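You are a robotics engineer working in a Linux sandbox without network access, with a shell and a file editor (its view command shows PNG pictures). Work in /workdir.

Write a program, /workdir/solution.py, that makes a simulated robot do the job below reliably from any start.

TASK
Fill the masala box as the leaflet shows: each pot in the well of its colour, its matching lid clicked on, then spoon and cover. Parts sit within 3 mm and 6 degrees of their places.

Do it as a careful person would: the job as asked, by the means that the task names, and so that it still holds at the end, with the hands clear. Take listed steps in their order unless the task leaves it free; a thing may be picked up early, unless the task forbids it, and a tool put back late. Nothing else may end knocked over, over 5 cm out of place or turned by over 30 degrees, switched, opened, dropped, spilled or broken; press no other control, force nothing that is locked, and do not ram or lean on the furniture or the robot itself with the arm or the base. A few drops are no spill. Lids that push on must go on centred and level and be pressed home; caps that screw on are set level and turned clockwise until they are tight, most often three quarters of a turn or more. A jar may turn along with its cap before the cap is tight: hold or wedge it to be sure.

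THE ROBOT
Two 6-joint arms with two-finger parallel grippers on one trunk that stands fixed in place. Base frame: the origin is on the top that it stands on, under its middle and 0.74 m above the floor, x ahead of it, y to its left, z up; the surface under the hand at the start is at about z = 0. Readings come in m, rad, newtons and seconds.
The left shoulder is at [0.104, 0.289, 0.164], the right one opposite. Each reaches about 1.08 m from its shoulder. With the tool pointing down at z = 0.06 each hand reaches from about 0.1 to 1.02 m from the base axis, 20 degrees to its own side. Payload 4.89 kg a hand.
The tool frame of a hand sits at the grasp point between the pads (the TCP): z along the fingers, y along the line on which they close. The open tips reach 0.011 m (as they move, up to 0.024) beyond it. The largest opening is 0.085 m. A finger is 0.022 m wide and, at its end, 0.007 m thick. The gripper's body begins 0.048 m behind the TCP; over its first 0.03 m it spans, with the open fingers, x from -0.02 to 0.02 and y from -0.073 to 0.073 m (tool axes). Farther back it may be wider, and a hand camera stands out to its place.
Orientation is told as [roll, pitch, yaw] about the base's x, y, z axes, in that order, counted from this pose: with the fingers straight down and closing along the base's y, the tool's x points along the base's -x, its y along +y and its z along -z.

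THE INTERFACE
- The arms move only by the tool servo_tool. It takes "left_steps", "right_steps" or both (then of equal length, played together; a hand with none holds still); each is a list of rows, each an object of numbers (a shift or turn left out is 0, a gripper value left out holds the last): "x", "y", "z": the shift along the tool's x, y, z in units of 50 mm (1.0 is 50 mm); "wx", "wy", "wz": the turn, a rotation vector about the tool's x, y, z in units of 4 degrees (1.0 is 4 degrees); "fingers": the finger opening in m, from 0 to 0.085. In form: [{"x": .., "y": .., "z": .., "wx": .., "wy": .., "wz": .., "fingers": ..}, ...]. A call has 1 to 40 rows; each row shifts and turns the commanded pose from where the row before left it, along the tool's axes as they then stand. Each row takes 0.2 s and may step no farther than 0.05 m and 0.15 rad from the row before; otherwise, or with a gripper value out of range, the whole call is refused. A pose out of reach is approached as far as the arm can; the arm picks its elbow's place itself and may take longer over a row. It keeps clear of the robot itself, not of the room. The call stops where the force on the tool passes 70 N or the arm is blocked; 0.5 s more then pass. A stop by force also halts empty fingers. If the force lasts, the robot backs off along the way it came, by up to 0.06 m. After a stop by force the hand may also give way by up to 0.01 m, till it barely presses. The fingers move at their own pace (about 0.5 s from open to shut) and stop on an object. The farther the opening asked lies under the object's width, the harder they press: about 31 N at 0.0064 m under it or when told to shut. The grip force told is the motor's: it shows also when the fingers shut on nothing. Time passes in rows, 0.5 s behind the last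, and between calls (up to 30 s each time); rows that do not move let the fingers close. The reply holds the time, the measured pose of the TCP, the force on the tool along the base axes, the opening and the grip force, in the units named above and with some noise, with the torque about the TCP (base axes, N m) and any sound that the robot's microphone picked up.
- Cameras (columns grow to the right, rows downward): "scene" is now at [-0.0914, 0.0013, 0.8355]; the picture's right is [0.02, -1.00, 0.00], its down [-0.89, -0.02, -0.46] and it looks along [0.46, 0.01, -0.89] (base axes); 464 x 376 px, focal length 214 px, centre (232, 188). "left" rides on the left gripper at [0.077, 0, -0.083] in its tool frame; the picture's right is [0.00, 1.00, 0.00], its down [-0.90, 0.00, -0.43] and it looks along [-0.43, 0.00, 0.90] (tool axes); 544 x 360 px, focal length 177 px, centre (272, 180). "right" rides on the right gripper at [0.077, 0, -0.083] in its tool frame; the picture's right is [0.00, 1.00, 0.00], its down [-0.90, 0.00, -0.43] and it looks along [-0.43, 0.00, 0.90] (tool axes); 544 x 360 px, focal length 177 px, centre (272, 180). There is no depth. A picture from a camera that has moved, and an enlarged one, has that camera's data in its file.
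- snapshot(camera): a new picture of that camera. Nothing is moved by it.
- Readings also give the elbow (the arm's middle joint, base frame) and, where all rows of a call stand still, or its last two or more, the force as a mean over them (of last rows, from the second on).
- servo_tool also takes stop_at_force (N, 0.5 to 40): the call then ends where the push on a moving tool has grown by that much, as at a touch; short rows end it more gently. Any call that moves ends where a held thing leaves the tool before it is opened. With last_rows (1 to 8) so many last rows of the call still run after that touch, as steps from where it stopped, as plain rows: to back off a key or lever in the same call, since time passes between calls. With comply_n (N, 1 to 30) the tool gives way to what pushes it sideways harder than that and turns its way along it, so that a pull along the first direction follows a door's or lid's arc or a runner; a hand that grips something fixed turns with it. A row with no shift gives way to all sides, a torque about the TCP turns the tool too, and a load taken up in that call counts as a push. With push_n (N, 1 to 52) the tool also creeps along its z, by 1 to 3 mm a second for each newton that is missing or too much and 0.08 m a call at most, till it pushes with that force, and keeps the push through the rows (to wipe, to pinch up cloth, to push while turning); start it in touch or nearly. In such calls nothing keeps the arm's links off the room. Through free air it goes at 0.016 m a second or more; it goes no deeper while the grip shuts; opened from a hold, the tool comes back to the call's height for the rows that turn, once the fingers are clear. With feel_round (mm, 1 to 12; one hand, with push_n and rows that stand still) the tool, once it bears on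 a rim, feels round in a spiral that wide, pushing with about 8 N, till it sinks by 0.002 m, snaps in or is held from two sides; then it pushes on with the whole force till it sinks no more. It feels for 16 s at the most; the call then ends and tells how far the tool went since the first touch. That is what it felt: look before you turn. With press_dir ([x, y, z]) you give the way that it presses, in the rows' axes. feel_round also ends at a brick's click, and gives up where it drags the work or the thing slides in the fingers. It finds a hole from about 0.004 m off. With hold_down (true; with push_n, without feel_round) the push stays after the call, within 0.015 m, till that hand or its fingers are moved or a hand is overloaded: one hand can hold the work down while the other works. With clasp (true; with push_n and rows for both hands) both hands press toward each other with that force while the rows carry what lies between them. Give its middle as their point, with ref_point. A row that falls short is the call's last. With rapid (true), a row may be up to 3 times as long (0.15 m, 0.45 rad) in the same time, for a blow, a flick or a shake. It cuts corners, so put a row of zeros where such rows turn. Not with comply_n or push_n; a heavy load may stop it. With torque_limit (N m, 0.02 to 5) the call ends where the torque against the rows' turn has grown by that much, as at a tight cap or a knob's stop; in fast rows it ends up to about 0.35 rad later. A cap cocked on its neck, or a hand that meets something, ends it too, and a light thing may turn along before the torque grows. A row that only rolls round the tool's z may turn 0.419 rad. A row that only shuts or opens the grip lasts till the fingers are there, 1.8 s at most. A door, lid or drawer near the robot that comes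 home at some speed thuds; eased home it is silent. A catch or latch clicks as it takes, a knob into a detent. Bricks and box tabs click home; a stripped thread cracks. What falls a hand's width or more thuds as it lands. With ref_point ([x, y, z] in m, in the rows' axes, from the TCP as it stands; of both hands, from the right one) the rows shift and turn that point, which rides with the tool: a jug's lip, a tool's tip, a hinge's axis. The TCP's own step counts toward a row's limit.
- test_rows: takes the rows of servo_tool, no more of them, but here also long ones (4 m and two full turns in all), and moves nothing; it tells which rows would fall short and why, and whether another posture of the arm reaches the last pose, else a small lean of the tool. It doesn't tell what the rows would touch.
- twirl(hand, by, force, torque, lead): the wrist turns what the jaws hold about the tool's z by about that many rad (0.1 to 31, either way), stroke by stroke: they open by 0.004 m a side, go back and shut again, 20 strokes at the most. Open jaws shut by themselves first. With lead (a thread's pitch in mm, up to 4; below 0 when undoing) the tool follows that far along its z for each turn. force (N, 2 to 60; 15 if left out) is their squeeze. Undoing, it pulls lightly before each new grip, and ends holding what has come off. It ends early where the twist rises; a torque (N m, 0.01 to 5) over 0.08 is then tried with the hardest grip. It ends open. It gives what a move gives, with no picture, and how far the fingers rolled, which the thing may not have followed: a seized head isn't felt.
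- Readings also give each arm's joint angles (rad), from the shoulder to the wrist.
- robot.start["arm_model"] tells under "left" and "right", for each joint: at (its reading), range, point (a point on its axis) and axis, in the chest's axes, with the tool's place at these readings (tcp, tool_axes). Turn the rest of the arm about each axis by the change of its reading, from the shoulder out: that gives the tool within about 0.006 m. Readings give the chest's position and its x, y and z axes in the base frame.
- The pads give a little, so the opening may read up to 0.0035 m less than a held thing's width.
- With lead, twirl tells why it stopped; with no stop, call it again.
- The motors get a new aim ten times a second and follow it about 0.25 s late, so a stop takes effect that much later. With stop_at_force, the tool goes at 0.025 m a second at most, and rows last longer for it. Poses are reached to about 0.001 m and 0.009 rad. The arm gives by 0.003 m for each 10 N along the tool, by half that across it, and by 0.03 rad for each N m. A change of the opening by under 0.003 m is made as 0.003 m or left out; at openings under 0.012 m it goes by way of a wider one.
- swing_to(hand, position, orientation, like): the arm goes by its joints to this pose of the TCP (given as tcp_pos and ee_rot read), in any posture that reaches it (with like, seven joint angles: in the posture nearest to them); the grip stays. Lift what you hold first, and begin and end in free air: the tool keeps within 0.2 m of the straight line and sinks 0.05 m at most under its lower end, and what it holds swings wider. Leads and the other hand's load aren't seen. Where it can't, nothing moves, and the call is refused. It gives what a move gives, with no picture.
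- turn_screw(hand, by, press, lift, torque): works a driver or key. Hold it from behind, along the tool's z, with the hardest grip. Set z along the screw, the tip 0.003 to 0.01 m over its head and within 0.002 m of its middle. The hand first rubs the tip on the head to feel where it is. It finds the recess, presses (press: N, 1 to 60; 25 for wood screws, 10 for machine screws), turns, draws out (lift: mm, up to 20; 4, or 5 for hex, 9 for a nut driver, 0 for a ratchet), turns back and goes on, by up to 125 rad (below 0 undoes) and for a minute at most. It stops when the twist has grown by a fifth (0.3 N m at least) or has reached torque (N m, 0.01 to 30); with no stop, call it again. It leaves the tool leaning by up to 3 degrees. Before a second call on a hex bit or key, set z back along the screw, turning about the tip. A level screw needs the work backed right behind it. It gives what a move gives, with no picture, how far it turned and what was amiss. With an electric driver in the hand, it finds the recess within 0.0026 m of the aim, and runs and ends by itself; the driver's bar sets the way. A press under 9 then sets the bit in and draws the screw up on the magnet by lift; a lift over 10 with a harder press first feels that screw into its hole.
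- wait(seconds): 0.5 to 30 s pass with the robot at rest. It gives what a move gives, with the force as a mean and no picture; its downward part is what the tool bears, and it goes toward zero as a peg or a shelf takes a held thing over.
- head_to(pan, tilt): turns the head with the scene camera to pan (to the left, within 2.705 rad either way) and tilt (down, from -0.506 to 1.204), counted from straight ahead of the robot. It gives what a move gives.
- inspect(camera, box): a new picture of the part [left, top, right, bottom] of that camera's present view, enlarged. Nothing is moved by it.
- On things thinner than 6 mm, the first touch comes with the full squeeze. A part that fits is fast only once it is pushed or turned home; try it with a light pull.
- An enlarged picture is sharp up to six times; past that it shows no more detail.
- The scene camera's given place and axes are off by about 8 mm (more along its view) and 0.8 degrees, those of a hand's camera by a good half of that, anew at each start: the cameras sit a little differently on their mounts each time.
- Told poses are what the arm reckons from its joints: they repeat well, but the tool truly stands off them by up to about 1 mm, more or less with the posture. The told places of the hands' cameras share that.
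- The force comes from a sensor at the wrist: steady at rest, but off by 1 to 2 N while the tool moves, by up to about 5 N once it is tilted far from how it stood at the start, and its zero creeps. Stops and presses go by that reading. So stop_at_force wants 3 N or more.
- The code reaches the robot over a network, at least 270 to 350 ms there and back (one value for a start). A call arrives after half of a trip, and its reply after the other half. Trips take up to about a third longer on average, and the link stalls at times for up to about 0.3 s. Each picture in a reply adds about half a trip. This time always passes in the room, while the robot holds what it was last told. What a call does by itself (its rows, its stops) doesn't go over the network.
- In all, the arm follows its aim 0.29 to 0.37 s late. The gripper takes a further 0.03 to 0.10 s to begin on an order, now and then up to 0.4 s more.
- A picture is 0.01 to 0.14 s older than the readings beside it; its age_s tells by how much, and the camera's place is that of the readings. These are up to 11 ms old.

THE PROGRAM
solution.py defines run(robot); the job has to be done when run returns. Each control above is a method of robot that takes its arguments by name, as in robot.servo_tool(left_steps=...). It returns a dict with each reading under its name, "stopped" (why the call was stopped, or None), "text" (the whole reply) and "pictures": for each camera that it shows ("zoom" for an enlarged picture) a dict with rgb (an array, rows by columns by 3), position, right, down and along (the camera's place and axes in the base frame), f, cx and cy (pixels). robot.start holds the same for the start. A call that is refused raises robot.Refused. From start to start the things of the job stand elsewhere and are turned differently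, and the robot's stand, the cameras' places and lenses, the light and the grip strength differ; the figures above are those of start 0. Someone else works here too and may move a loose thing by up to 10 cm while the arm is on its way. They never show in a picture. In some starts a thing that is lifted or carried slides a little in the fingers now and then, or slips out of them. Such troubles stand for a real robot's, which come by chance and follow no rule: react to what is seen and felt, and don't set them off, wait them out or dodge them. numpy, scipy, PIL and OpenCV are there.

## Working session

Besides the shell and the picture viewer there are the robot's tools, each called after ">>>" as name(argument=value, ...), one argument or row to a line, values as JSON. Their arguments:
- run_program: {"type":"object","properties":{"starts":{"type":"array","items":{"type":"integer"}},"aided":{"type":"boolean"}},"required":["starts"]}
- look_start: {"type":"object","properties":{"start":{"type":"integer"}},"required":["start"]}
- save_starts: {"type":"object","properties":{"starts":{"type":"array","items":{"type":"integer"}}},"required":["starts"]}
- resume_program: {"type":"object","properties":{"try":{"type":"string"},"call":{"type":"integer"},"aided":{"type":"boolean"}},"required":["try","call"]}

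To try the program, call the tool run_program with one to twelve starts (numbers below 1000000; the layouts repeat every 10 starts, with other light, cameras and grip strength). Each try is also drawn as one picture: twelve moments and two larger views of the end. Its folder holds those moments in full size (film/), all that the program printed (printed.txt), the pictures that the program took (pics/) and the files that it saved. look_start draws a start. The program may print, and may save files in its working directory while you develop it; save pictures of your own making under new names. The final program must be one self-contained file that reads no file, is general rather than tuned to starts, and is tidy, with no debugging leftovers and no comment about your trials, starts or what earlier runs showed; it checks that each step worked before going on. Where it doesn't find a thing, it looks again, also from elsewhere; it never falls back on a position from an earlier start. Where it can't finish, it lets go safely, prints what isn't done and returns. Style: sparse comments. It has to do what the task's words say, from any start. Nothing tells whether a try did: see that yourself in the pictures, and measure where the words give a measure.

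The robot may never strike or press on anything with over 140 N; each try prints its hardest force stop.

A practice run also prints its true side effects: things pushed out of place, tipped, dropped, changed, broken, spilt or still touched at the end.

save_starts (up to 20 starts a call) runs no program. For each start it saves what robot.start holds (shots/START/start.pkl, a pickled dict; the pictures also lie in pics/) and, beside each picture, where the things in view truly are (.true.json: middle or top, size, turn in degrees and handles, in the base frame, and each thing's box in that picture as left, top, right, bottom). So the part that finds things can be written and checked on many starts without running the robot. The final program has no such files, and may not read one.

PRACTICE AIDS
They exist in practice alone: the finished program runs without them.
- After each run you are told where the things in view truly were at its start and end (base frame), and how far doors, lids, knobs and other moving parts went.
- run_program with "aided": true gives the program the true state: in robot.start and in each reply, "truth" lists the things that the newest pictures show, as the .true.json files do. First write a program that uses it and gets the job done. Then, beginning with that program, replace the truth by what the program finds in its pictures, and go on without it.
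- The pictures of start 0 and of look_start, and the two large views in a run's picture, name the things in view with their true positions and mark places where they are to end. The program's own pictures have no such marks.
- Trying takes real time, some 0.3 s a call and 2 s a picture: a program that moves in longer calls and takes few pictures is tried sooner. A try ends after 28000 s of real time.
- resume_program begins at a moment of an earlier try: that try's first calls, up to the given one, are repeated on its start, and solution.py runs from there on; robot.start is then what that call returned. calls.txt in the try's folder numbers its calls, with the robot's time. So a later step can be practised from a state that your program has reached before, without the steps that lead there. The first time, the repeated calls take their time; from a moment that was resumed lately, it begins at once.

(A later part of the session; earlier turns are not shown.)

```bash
        """Calibrate a hand's camera on the box."""
        self.box = self.seek(arm, box_outline, self.box, "box")
        views, poses = [], []
        for yaw, side, z in ((1.0, 0.04, 0.17), (1.0, -0.04, 0.13), (0, 0, 0.15), (-1.1, -0.04, 0.17), (-1.1, 0.04, 0.13)):
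            hand = frame((*self.box[:2, 3], z), arm.sign * yaw) @ frame((0.02, side, 0))
            if arm.suits(hand):
                arm.travel(hand)
                views.append(arm.look(apply(self.box, drum(0.15, BLOCK_TOP))))
                poses.append(fit(views[-1:], box_outline, self.box, (0.016, 0.016, 0, 0, 0, 0.04), 0.002, (2, 3, 4))[0])
        if len(views) >= 3:
            box = calibrate(views, poses)
            scores = [support([view], box_outline, box) for view in views]
            if min(scores) > max(SURE, 0.8 * max(scores)):
                self.box = box
                balance(views, box)
                return
        arm.camera.mount = np.eye(4)
        raise Setback(f"the {arm.side} camera's views of the box do not agree")

    def survey(self, part):
        """Look over the table for all the small parts that are not in the box."""
        arm, views = self.left, []
        fan = [(-1.3, 0.24, 0.35), (-0.6, 0.24, 0.35), (0.25, 0.24, 0.35), (0.05, 0.42, 0.1), (-0.5, 0.42, 0.1)]
        for swing in (0, -0.25, 0.25):
            hands = [frame((*arm.foot, 0.19), bearing + swing) @ frame((radius, 0, 0), lean=lean)
                     for bearing, radius, lean in fan]
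            if swing:
                hands = [hand for hand in hands if hand[0, 3] < self.far_edge() - 0.05 or hand[1, 3] > arm.foot[1]]
                hands += [frame((*self.box[:2, 3], 0.19), 3 * swing, 0.1) @ frame((0.03, 0, 0))]
            for hand in hands:
                if arm.can_go([hand]):
                    arm.travel(hand, fingers=0.085)
                    views.append(arm.look(apply(frame((*arm.lens_spot(), 0), heading(hand)), slab((0.16, 0.22), 0, 0.1))))
            self.take_stock(views)
            if part.pose is not None:
                return
        raise Setback(f"the {part} was not found")

    def take_stock(self, views):
        area = (0.28, 0.2), 0.45
        tray, score = likeliest(fit(views, tray_outline, pose, (0.006, 0.006, 0, 0, 0, 0.05), 0.002)
                                for pose in find_pattern(views, TRAY_PATTERN, *area, count=2))
        self.tray = tray if score > SURE else self.tray
        loose = [part for part in self.small if part.seated is None]
        for part in loose:
            part.pose = None
        found = []
        for kind in (POT, LID):
            for pose in find_rounds(views, kind, *area, 0.002, 14) if any(part.kind is kind for part in loose) else ():
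                if not square(*relative(self.box, pose)[:2, 3], BOX_HALF):
                    found.append((*fit(views, kind.outline, pose, (0.002, 0.002), 0.0015, (2,)), kind))
        kept = []
        for pose, score, kind in sorted(found, key=lambda item: -item[1]):
            if score > 0.3 and -0.003 < pose[2, 3] < 0.008 and all(apart(pose, other[0]) > 0.04 for other in kept):
                kept.append((pose, score, kind, colour_gaps(views, kind, pose)))
        merit = np.array([[max(0, score - gaps[part.colour]) if kind is part.kind else 0
                           for _, score, kind, gaps in kept] for part in loose]).reshape(len(loose), -1)
        for row, column in zip(*linear_sum_assignment(-merit)):
            if merit[row, column] > 0.15:
                loose[row].pose = kept[column][0]
        if self.spoon in loose:
            pose, score = likeliest(fit(views, spoon_outline, pose @ frame(yaw=turn), (0.006, 0.003, 0, 0, 0, 0.08), 0.0015, (2,))
                                    for pose in find_pattern(views, SPOON_PATTERN, *area, 0.002, 3) for turn in (0, np.pi))
            self.spoon.pose = pose if score > SURE else None

    # Planning

    def far_edge(self):
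        if self.tray is None:
            return self.box[0, 3] + 0.18
        return max(apply(self.tray, tray_outline(None)[:, :3])[:, 0].max(), self.box[0, 3] + BOX_HALF)

    def obstacles(self, part):
        """Points on top of everything but this part, and on the leaflet that leans behind the work."""
        box = [slab(BLOCK_HALF, BLOCK_TOP, 0.006), rectangle(BOX_HALF, PLINTH_TOP, 0.005)[:, :3],
               rectangle(SLOT_HALF, RAIL_TOP, 0.004, SLOT)[:, :3]]
        y, z = ground((self.box[1, 3], 0), 0.3, 0.015).reshape(-1, 2).T
        clouds = [apply(self.box, np.vstack(box)), np.c_[self.far_edge() + 0.015 + 0.2 * z, y, z][z >= 0]]
        if self.tray is not None:
            clouds += [apply(self.tray, rectangle(np.subtract(TRAY_HALF, inset), TRAY_RIM, 0.003)[:, :3])
                       for inset in (0, 0.004)]
        return np.vstack(clouds + [apply(other.pose, roof(other.kind)) for other in self.parts
                                   if other is not part and other.pose is not None])

    def choose(self, arm, part, ways):
        """Of these ways for the hand, the handiest with room round it that the arm can follow."""
        points = self.obstacles(part)

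        def cost(way):
            hand, posture = way[-1], arm.posture(way[-1])
            room = min(clearance(pose, (part.opening, part.kind.width), points) for pose in way)
            repeats = sum(apart(hand, old) < 0.02 and abs(wrap(heading(hand) - heading(old))) < 0.3 for old in part.tried)
            return (400 * max(0, 0.005 - room) + 1.2 * tilt(hand) + 20 * max(0, 0.285 - np.linalg.norm(posture[:2]))
                    + 0.15 * abs(heading(hand)) + 0.05 * abs(posture[3] - arm.posture(arm.pose)[3]) + 0.7 * repeats)

        ways = [way for way in ways if all(map(arm.suits, way))]
        for way in sorted(ways, key=cost)[:30]:
            if arm.can_go(way):
                part.tried.append(way[-1])
                return way[-1]
        raise Setback(f"no way to reach with the {part}")

    def seatings(self, part, held):
        """The hand's poses that put a part in its seat."""
        turns = np.arange(part.kind.turns) * 2 * np.pi / part.kind.turns
        return [self.box @ part.seat @ frame(yaw=turn) @ np.linalg.inv(held) for turn in turns]

    @staticmethod
    def hover(part, hand):
        """From where both the held part and its seat are seen."""
        ahead = 0 if part.kind is COVER else 0.055
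        return shifted(hand, frame(yaw=heading(hand))[:3, :3] @ (ahead, 0, CARRY - part.kind.seat))

    # Handling

    def fill(self, attempt):
        for part in self.small:
            if part.seated is None:
                self.persist(self.bring, self.left, part)
            if not part.done:
                self.persist(self.click, self.left, part, times=3)

    def bring(self, attempt, arm, part):
        try:
            if part.held is None:
                self.pick(arm, part)
            self.place(arm, part)
        except Setback:
            self.withdraw(arm, part)
            raise

    def withdraw(self, arm, part):
        if part.held is not None and not self.holds(arm, part):
            part.held = part.pose = None
        elif part.held is None and 0.004 < arm.gap < part.opening - 0.003:
            arm.grip(part.opening)
        if arm.pose[2, 3] < 0.12:
            arm.move(*approach(arm.aim)[1::-1], step=0.02)

    @staticmethod
    def holds(arm, part):
        return abs(arm.gap - part.kind.width) < 0.004

    def spot(self, arm, part, span):
        """Look closely at a part that lies where it was last seen."""
        kind = part.kind
        views = [arm.look(part.surroundings(part.pose, span + 0.008))]
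        turn = 0 if kind in (POT, LID) else span / kind.radius
        pose, score = fit(views, kind.outline, part.pose, (span, span, 0, 0, 0, turn), max(0.001, span / 6), (2,))
        if part.colour and score > SURE:
            gaps = colour_gaps(views, kind, pose)
            score *= gaps[part.colour] < min(gaps.values()) + 0.1
        part.pose = pose if score > SURE else None
        if part.pose is None:
            raise Setback(f"the {part} is not where it was")

    def pick(self, arm, part):
        kind = part.kind
        if part.pose is None and kind is COVER:
            part.pose = self.cover_place = self.seek(arm, cover_outline, self.cover_place, "cover")
        elif part.pose is None:
            self.survey(part)
        count = {POT: 36, LID: 36, SPOON: 2, COVER: 4}[kind]
        hands = [part.grasp(heading(part.pose) + turn * 2 * np.pi / count, lean)
                 for turn in range(count) for lean in (0, 0.17, 0.33, 0.46, 0.58, -0.17, -0.33)]
        hands = [hand for hand in hands if arm.suits(hand)
                 and any(map(arm.suits, self.seatings(part, relative(hand, part.pose))))]
        hand = self.choose(arm, part, [approach(hand) for hand in hands])
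        yaw, lean = heading(hand), arm.posture(hand)[4]
        arm.travel(approach(hand)[0], fingers=part.opening)
        self.spot(arm, part, 0.006)
        _, above, hand = approach(part.grasp(yaw, lean))
        arm.reach(above, stop_at_force=5)
        arm.move(hand, step=0.003, stop_at_force=4)
        if arm.pose[2, 3] > hand[2, 3] + 0.002:
            raise Setback(f"the fingers met something beside the {part}")
        self.spot(arm, part, 0.003)
        held = relative(arm.pose, turned_to(part.pose, yaw) if part.colour else part.pose)
        arm.grip(0)
        if not self.holds(arm, part):
            part.pose = None
            raise Setback(f"the fingers missed the {part}")
        part.held, part.tried = shifted(held, (0, -held[1, 3], 0)), []
        arm.reach(*approach(arm.aim)[1::-1], step=0.02)

    def weigh_up(self, arm, part, view):
        """See how the part lies in the fingers."""
        pose = arm.pose @ part.held
        if part.kind is COVER:
            fits = [fit([view], cover_outline, pose, (0.004, 0.002, 0, 0.02, 0.06, 0.04), 0.002, (2,))]
        else:
            loose = (1,) if part.colour else (1, 5)
            fits = [fit([view], part.kind.outline, pose, spans, step, loose) for spans, step in
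                    (((0.001, 0, 0.001, 0, 0.02), 0.001), ((0.009, 0, 0.009, 0, 0.3), 0.0015))]
        pose, score = likeliest(fits)
        if not self.holds(arm, part) or score < 0.3:
            raise Setback(f"the {part} was not seen in the fingers")
        part.held = relative(arm.pose, pose)

    def place(self, arm, part):
        kind = part.kind
        hand = self.choose(arm, part, [[self.hover(part, hand), hand] for hand in self.seatings(part, part.held)])
        home = relative(self.box, hand @ part.held)
        hover = self.hover(part, hand)
        arm.travel(hover, hover[2, 3])
        view = arm.look(np.vstack([part.surroundings(arm.pose @ part.held, 0.01),
                                   apply(self.box @ home, drum(0.07, 0.02))]))
        self.weigh_up(arm, part, view)
        view = self.behind(arm, view)
        if not self.follow_box(arm, view):
            raise Setback("the box has moved")
        seat = self.box @ home
        if kind is LID:
            pot = self.pots[part.colour]
            pose, score = fit([view], pot_outline, pot.pose, (0.002, 0.002), loose=(2,))
            if score < SURE:
                raise Setback(f"the {pot} was not seen in its well")
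            seat[:2, 3] = pose[:2, 3]
        hand = seat @ np.linalg.inv(part.held)
        arm.reach(raised(hand, CARRY - kind.seat), step=0.03)
        self.lower(arm, part, hand)
        part.pose, part.held = arm.pose @ part.held, None
        arm.grip(part.opening)
        arm.reach(*approach(arm.aim)[1::-1], step=0.03)
        self.examine(arm, part)

    def lower(self, arm, part, hand):
        """Set the held part into its seat; where it stands on the rim, feel round for the way in."""
        kind = part.kind
        arm.move(raised(hand, -0.002), step=0.002 if kind is LID else 0.003, stop_at_force=5 if kind is LID else 7)
        for last in (False, True):
            if not self.holds(arm, part):
                raise Setback(f"the {part} slipped out")
            if arm.pose[2, 3] < hand[2, 3] + kind.astray:
                return
            view = arm.look(part.surroundings(arm.pose @ part.held, 0.07))
            self.weigh_up(arm, part, view)
            height = (arm.pose @ part.held)[2, 3]
            if height < kind.seat + kind.astray:
                return
            rim = {LID: POT.seat + POT.height, SPOON: RAIL_TOP}.get(kind, BLOCK_TOP)
            if last or height > rim + 0.003 or support([self.behind(arm, view)], self.box_outline, self.box) < 0.3:
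                raise Setback(f"the {part} did not go in")
            down = [float(value) for value in -arm.pose[2, :3] * TOOL_AXES]
            arm.play([{}] * 3, push_n=8, feel_round=4, press_dir=down)

    def examine(self, arm, part):
        """See from above whether the part sits in its seat."""
        kind = part.kind
        last = relative(self.box, part.pose)
        view = arm.look(part.surroundings(part.pose, 0 if kind is COVER else 0.06))
        masked = view.without(part.pose, pieces(kind))
        if not self.follow_box(arm, masked):
            part.pose = self.box @ last
            arm.travel(approach(part.grasp(0, 0))[0])
            view = arm.look(part.surroundings(part.pose, 0.02))
        home = self.box @ part.seat
        home = turned_to(home, heading(part.pose)) if part.colour else max(
            (home @ frame(yaw=turn * 2 * np.pi / kind.turns) for turn in range(kind.turns)),
            key=lambda pose: np.cos(heading(pose) - heading(part.pose)))
        turn = 0 if part.colour else 0.003 / kind.radius
        pose, score = fit([view], kind.outline, home, (0.003, 0.003, 0.002, 0, 0, turn), loose=(3, 4) if kind is not SPOON else (4,))
        miss = offset(home, pose)
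        if score > SURE and np.linalg.norm(miss[:2]) < 0.0026 and abs(miss[2]) < 0.0025 and np.linalg.norm(miss[3:]) < 0.07:
            part.pose, part.seated, part.done = pose, relative(self.box, pose), kind is not LID
            return
        pose, score = fit([view], kind.outline, self.box @ last, (0.008, 0.008, 0.008, 0.1, 0.1, turn), 0.002)
        part.pose, part.seated = pose if score > SURE else None, None
        raise Setback(f"the {part} does not sit in its place")

    def click(self, attempt, arm, lid):
        """Press a lid home with the shut finger tips."""
        top = frame(lid.pose[:3, 3] + (LID.height + tip_reach(0)) * UP)
        if attempt or tilt(arm.pose) > 0.05:
            hand = self.choose(arm, lid, [approach(top @ frame(yaw=turn)) for turn in np.arange(-3, 3.1, 0.5)])
            arm.travel(approach(hand)[0], fingers=lid.opening)
            self.examine(arm, lid)
        top = frame((*lid.pose[:2, 3], LID.seat + LID.height + tip_reach(0)), heading(arm.pose))
        arm.reach(raised(top, 0.02), fingers=0)
        arm.heard = ""
        touched = arm.move(raised(top, -0.004), step=0.002, stop_at_force=3)
        if touched and abs(arm.pose[2, 3] - top[2, 3]) < 0.0025:
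            arm.play([{"z": 0.04}] * (6 + 2 * attempt) + [{}] * 3)
        arm.move(raised(arm.pose, 0.05))
        if "snap" not in arm.heard:
            raise Setback(f"the {lid} did not click")
        lid.done = True

    def give_up(self):
        for arm in (self.left, self.right):
            for part in self.parts:
                if part.held is not None and (part.kind is COVER) == (arm is self.right):
                    if part.pose is not None:
                        hand = part.pose @ np.linalg.inv(part.held)
                        arm.move(*arm.route(raised(hand, CARRY), hand[2, 3] + CARRY))
                    arm.move(raised(arm.pose, -arm.pose[2, 3]), step=0.003, stop_at_force=6)
                    arm.grip(part.opening)
            arm.move(raised(arm.pose, max(0, 0.2 - arm.pose[2, 3])))


def run(robot):
    job = Job(robot)
    try:
        job.do()
    except (Setback, robot.Refused) as reason:
        job.give_up()
        print(f"Stopped: {reason}. Not done: {', '.join(str(part) for part in job.parts if not part.done) or 'nothing'}.")
    else:
        print("The box is filled and covered.")
E
python3 - <<'E'
p='/workdir/src/d_job.py'; s=open(p).read()
s=s.replace('''                    views.append(arm.look(apply(frame((*arm.lens_spot(), 0), heading(hand)), slab((0.16, 0.22), 0, 0.1))))
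''','''                    views.append(arm.look(apply(hand @ arm.EYE, [(-0.3, -0.27, 0.27), (0.3, 0.1, 0.27)])))
''')
open(p,'w').write(s)
E
cat > dev/wrap.py <<'E'


# ---- dev only ----
import pickle as _pickle, traceback as _tb, builtins as _bi, time as _time
_log = open("dev.txt", "w"); _views = []; _state = dict(n=0, t=0.0, truth={}); _fits = []
def log(*a):
    _bi.print(f"[{_state['n']} {_state['t']:.0f}s]", *a, file=_log, flush=True)
def mm(v): return "(" + ",".join("%.1f" % (x * 1e3) for x in np.ravel(v)) + ")"
def ps(p): return "None" if p is None else mm(p[:3, 3]) + "y%.1f t%.1f" % (np.degrees(heading(p)), np.degrees(tilt(p)))
class Spy:
    def __init__(s, robot):
        s._r = robot; s.start = robot.start; s.Refused = robot.Refused; s._see(robot.start)
        if "left" not in robot.start.get("pictures", {}) or "scene" not in robot.start["pictures"]:
            s.start = {**robot.start, **robot.wait(seconds=0.5)}
            s.start["pictures"] = {c: robot.snapshot(camera=c)["pictures"][c] for c in ("scene", "left", "right")}; _state["n"] += 4
    def _see(s, r):
        _state["t"] = r.get("time_s", _state["t"])
        for t in r.get("truth", []) or []: _state["truth"][t["name"]] = t
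    def __getattr__(s, name):
        def call(**k):
            r = getattr(s._r, name)(**k); _state["n"] += 1; s._see(r)
            if name == "servo_tool":
                side = "left" if "left_steps" in k else "right"
                opts = " ".join(f"{a}={np.round(b, 2)}" for a, b in k.items() if not a.endswith("_steps"))
                extra = {a[:40]: str(b)[:90] for a, b in r.items() if a not in s.start and a != "truth" and "joints allow" not in a and "mean force" not in a and not a.startswith("stopped in")}
                log("   mv", side[0], len(k[side + "_steps"]), opts, mm(r[side + "_tcp_pos"]), "%.2f %.2f %.2f" % tuple(r[side + "_ee_rot"]), "F", r[side + "_wrist_force"], "gap", r[side + "_finger_gap"], r[side + "_grasp_force"], ("STOP " + r["stopped"].split(": ", 1)[-1][:90].replace("the force on the tool changed by as much as was asked; the commanded pose now lies on the ", "touch")) if r["stopped"] else "", extra or "")
            elif name == "test_rows" and "fall short" in r["text"]:
                log("   test", r["text"][:160].replace("\n", " "))
            return r
        return call
_look = Arm.look
def _spy_look(self, *a, **k):
    view = _look(self, *a, **k)
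    view.n = _state["n"]
    _views.append(dict(n=view.n, side=self.side, jpg=cv2.imencode(".png", view.rgb)[1], told=view.told.copy(), f=view.focus, c=view.centre + 0.5, hand=self.pose.copy(), gap=self.gap, mount=self.camera.mount.copy(), wood=self.camera.wood.copy(), truth=dict(_state["truth"])))
    return view
Arm.look = _spy_look
_fit = fit
def fit(views, outline, pose, *a, **k):
    out = _fit(views, outline, pose, *a, **k)
    n = [getattr(v, "n", -1) for v in views]; seen = traces(views, outline, out[0])
    _fits.append(dict(n=n[0] if len(n) == 1 else tuple(n), kind=outline.__name__, guess=pose.copy(), pose=out[0].copy(), q=out[1], args=a, kw=k, points=seen[0].points if seen else np.zeros((0, 3)), free=np.packbits(views[0].free > 0.5)))
    log("    fit" if len(n) > 1 else "  fit", n[0] if len(n) == 1 else len(n), outline.__name__[:-8], ps(out[0]), "q%.2f" % out[1], "n%d" % sum(len(t.points) for t in seen), "moved", mm((out[0] - pose)[:3, 3]))
    return out
def _setback(self, *a):
    Exception.__init__(self, *a); log("SETBACK", *a)
Setback.__init__ = _setback
_jobs = []
def _hook(name, after=None):
    old = getattr(Job, name)
    def new(self, *a, **k):
        if not _jobs: _jobs.append(self)
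        if after is None: log("==", name, *[x for x in a if isinstance(x, (Part, int))])
        t = _time.process_time(); out = old(self, *a, **k)
        if after: after(self, out, _time.process_time() - t, *a)
        return out
    setattr(Job, name, new)
for _n in ("bring", "click", "adjust", "survey"): _hook(_n)
_hook("adjust", lambda j, o, t, n, arm: log(" calib", arm.side, mm(offset(np.eye(4), arm.camera.mount)), ps(j.box), np.round(arm.camera.wood, 2)))
_hook("take_stock", lambda j, o, t, v: log(" stock %.0fs" % t, "tray", ps(j.tray), "; ".join(f"{p} {mm(p.pose[:3, 3]) if p.pose is not None else None}" for p in j.small if p.seated is None)))
_hook("choose", lambda j, o, t, arm, part, ways: log(" chose %.0fs" % t, ps(o), "room", mm(clearance(o, (part.opening, part.kind.width), j.obstacles(part))), "r", mm(np.linalg.norm(arm.wrist(o)))))
_hook("weigh_up", lambda j, o, t, arm, part, v: log(" held", ps(part.held)))
_hook("examine", lambda j, o, t, arm, part: log(" SEATED", part, mm((part.seated - part.seat)[:3, 3]), "y%.1f t%.1f" % (np.degrees(heading(part.seated)), np.degrees(tilt(part.seated)))))
_run = run
def run(robot):
    try:
        _run(Spy(robot))
    except Exception:
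        log(_tb.format_exc()); _bi.print("CRASH", _tb.format_exc()[-500:])
    finally:
        _pickle.dump(dict(views=_views, fits=_fits), open("views.pkl", "wb"))
E
cat > dev/vw.py <<'E'
import sys,time,pickle,glob
from lg import grid
exec(''.join(open('/workdir/src/'+f).read() for f in ('a_head.py','b_vision.py','c_arm.py','d_job.py')))
np.set_printoptions(precision=2,suppress=True,linewidth=200)
def mm(v): return "(" + ",".join("%.1f" % (x * 1e3) for x in np.ravel(v)) + ")"
def ps(p): return "None" if p is None else mm(p[:3, 3]) + "y%.1f t%.1f" % (np.degrees(heading(p)), np.degrees(tilt(p)))
def tp(t): return frame((*t['centre'][:2],t['foot_top_z'][0]),np.radians(t['yaw']))
class Run:
    def __init__(s,name):
        d=pickle.load(open(f'/workdir/runs/{name}/views.pkl','rb')); s.e={e['n']:e for e in d['views']}; s.fits=d['fits']
    def view(s,n,cam=None):
        e=s.e[n]
        if cam is None:
            cam=Camera(); cam.mount=e['mount']; cam.wood=e['wood']
        t=e['told']
        v=View(dict(rgb=cv2.imdecode(e['jpg'],1),position=t[:3,3],right=t[:3,0],down=t[:3,1],along=t[:3,2],f=e['f'],cx=e['c'][0],cy=e['c'][1]),cam)
        v.hand,v.gap,v.truth,v.n=e['hand'],e['gap'],e['truth'],n
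        return v.without(v.hand,[brick(low - 0.0007, high + 0.0007) for low, high in finger_blocks(v.gap)])
    def of(s,n): return [f for f in s.fits if f['n']==n]
def draw(v,items,k=1.5,gamma=0.8):
    im=cv2.resize((255*(v.rgb/255.)**gamma).astype(np.uint8),None,fx=k,fy=k,interpolation=cv2.INTER_CUBIC)
    for c in cv2.findContours((v.free>0.5).astype(np.uint8),cv2.RETR_LIST,cv2.CHAIN_APPROX_SIMPLE)[0]: cv2.polylines(im,[((c+.5)*k).astype(np.int32)],True,(0,120,255),1)
    for j,(kind,pose) in enumerate(items):
        P=apply(pose,Trace(v,kind,pose).points if callable(kind) else kind)
        for u in (v.pixels(P)+.5)*k-.5: cv2.circle(im,tuple(np.round(u*16).astype(int)),16,[(0,255,0),(255,0,255),(0,255,255),(255,255,0)][j%4],-1,cv2.LINE_AA,4)
    cv2.putText(im,str(v.n),(5,20),0,0.7,(0,255,255),2)
    return im
if __name__=='__main__':
    cols=int(sys.argv[1]); k=float(sys.argv[2]); ims=[]
    for a in sys.argv[3:]:
        if 'start' in a: r=Run(a); continue
        n=int(a); v=r.view(n); F=r.of(n)
        if F: v.free=np.unpackbits(F[-1]['free'])[:v.free.size].reshape(v.free.shape).astype(np.float32)
        ims.append(draw(v,[(f['points'],f['pose']) for f in F],k))
    grid(ims,'a.png',cols)
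E
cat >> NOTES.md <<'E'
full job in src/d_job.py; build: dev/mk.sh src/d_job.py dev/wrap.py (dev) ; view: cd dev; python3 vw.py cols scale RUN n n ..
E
dev/mk.sh src/d_job.py dev/wrap.py; cd dev; cat > t7.py <<'E'
from vw import *
class Rb:
    def snapshot(s,**k): raise Setback('x')
for s in range(20):
    rb=Rb(); rb.start=pickle.load(open(f'../shots/{s}/start.pkl','rb')); j=Job(rb)
    T=pickle.load(open(f'../runs/006_start{s%10}/log.pkl','rb'))[-1]; t=time.time()
    try: j.glance(0); e=''
    except Setback as x: e=x
    v=[View(rb.start['pictures']['scene'],Camera())]
    print(s,mm(j.box[:2,3]-T['masala box base']['centre'][:2]),'%.2f'%support(v,box_outline,j.box),mm(j.cover_place[:2,3]-T['masala box cover']['centre'][:2]),'%.2f'%support(v,cover_outline,j.cover_place),e,'%.1f'%(time.time()-t),end=' | ')
E
python3 t7.py
```

```text
1176 solution.py
0 (-6.6,19.9) 0.78 (1.3,20.5) 0.57  0.9 | 1 (11.1,-16.8) 0.77 (13.3,-18.4) 0.52  0.9 | 2 (-10.5,0.4) 0.77 (-10.9,4.7) 0.51  0.9 | 3 (1.2,19.9) 0.77 (3.9,24.5) 0.58  0.9 | 4 (-7.8,-5.0) 0.76 (-8.2,-5.9) 0.51  0.9 | 5 (2.8,0.0) 0.75 (0.6,-1.8) 0.56  0.9 | 6 (0.8,6.9) 0.78 (-1.0,9.4) 0.54  0.9 | 7 (-6.6,-2.1) 0.74 (-42.3,322.6) 0.55 the cover was not found 0.9 | 8 (-5.2,6.4) 0.77 (-6.7,7.0) 0.40  0.9 | 9 (4.6,-0.1) 0.80 (6.4,2.9) 0.58  0.9 | 10 (-19.4,4.3) 0.78 (-19.3,3.5) 0.57  0.9 | 11 (15.4,0.9) 0.75 (24.8,-2.7) 0.48  0.9 | 12 (-5.4,0.5) 0.77 (-3.2,5.0) 0.44  0.9 | 13 (10.1,-2.2) 0.79 (9.9,1.4) 0.56  0.9 | 14 (8.9,9.2) 0.77 (9.9,10.4) 0.51  0.9 | 15 (7.2,-0.3) 0.74 (7.1,0.5) 0.52  0.9 | 16 (10.7,-2.5) 0.80 (7.1,-4.6) 0.51  0.9 | 17 (0.4,-2.7) 0.77 (-2.8,-2.6) 0.54  0.9 | 18 (12.6,-7.6) 0.75 (17.7,-6.9) 0.54  0.9 | 19 (-3.5,5.9) 0.77 (-7.3,6.0) 0.57  0.9 | 
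```

```bash
cd /workdir; ls; wc -l src/*.py dev/wrap.py
```

```text
__pycache__
dev
mont.py
old
pics
runs
shots
solution.py
src
start0
v
  250 src/a_head.py
  289 src/b_vision.py
  136 src/c_arm.py
  430 src/d_job.py
   71 dev/wrap.py
 1176 total
```

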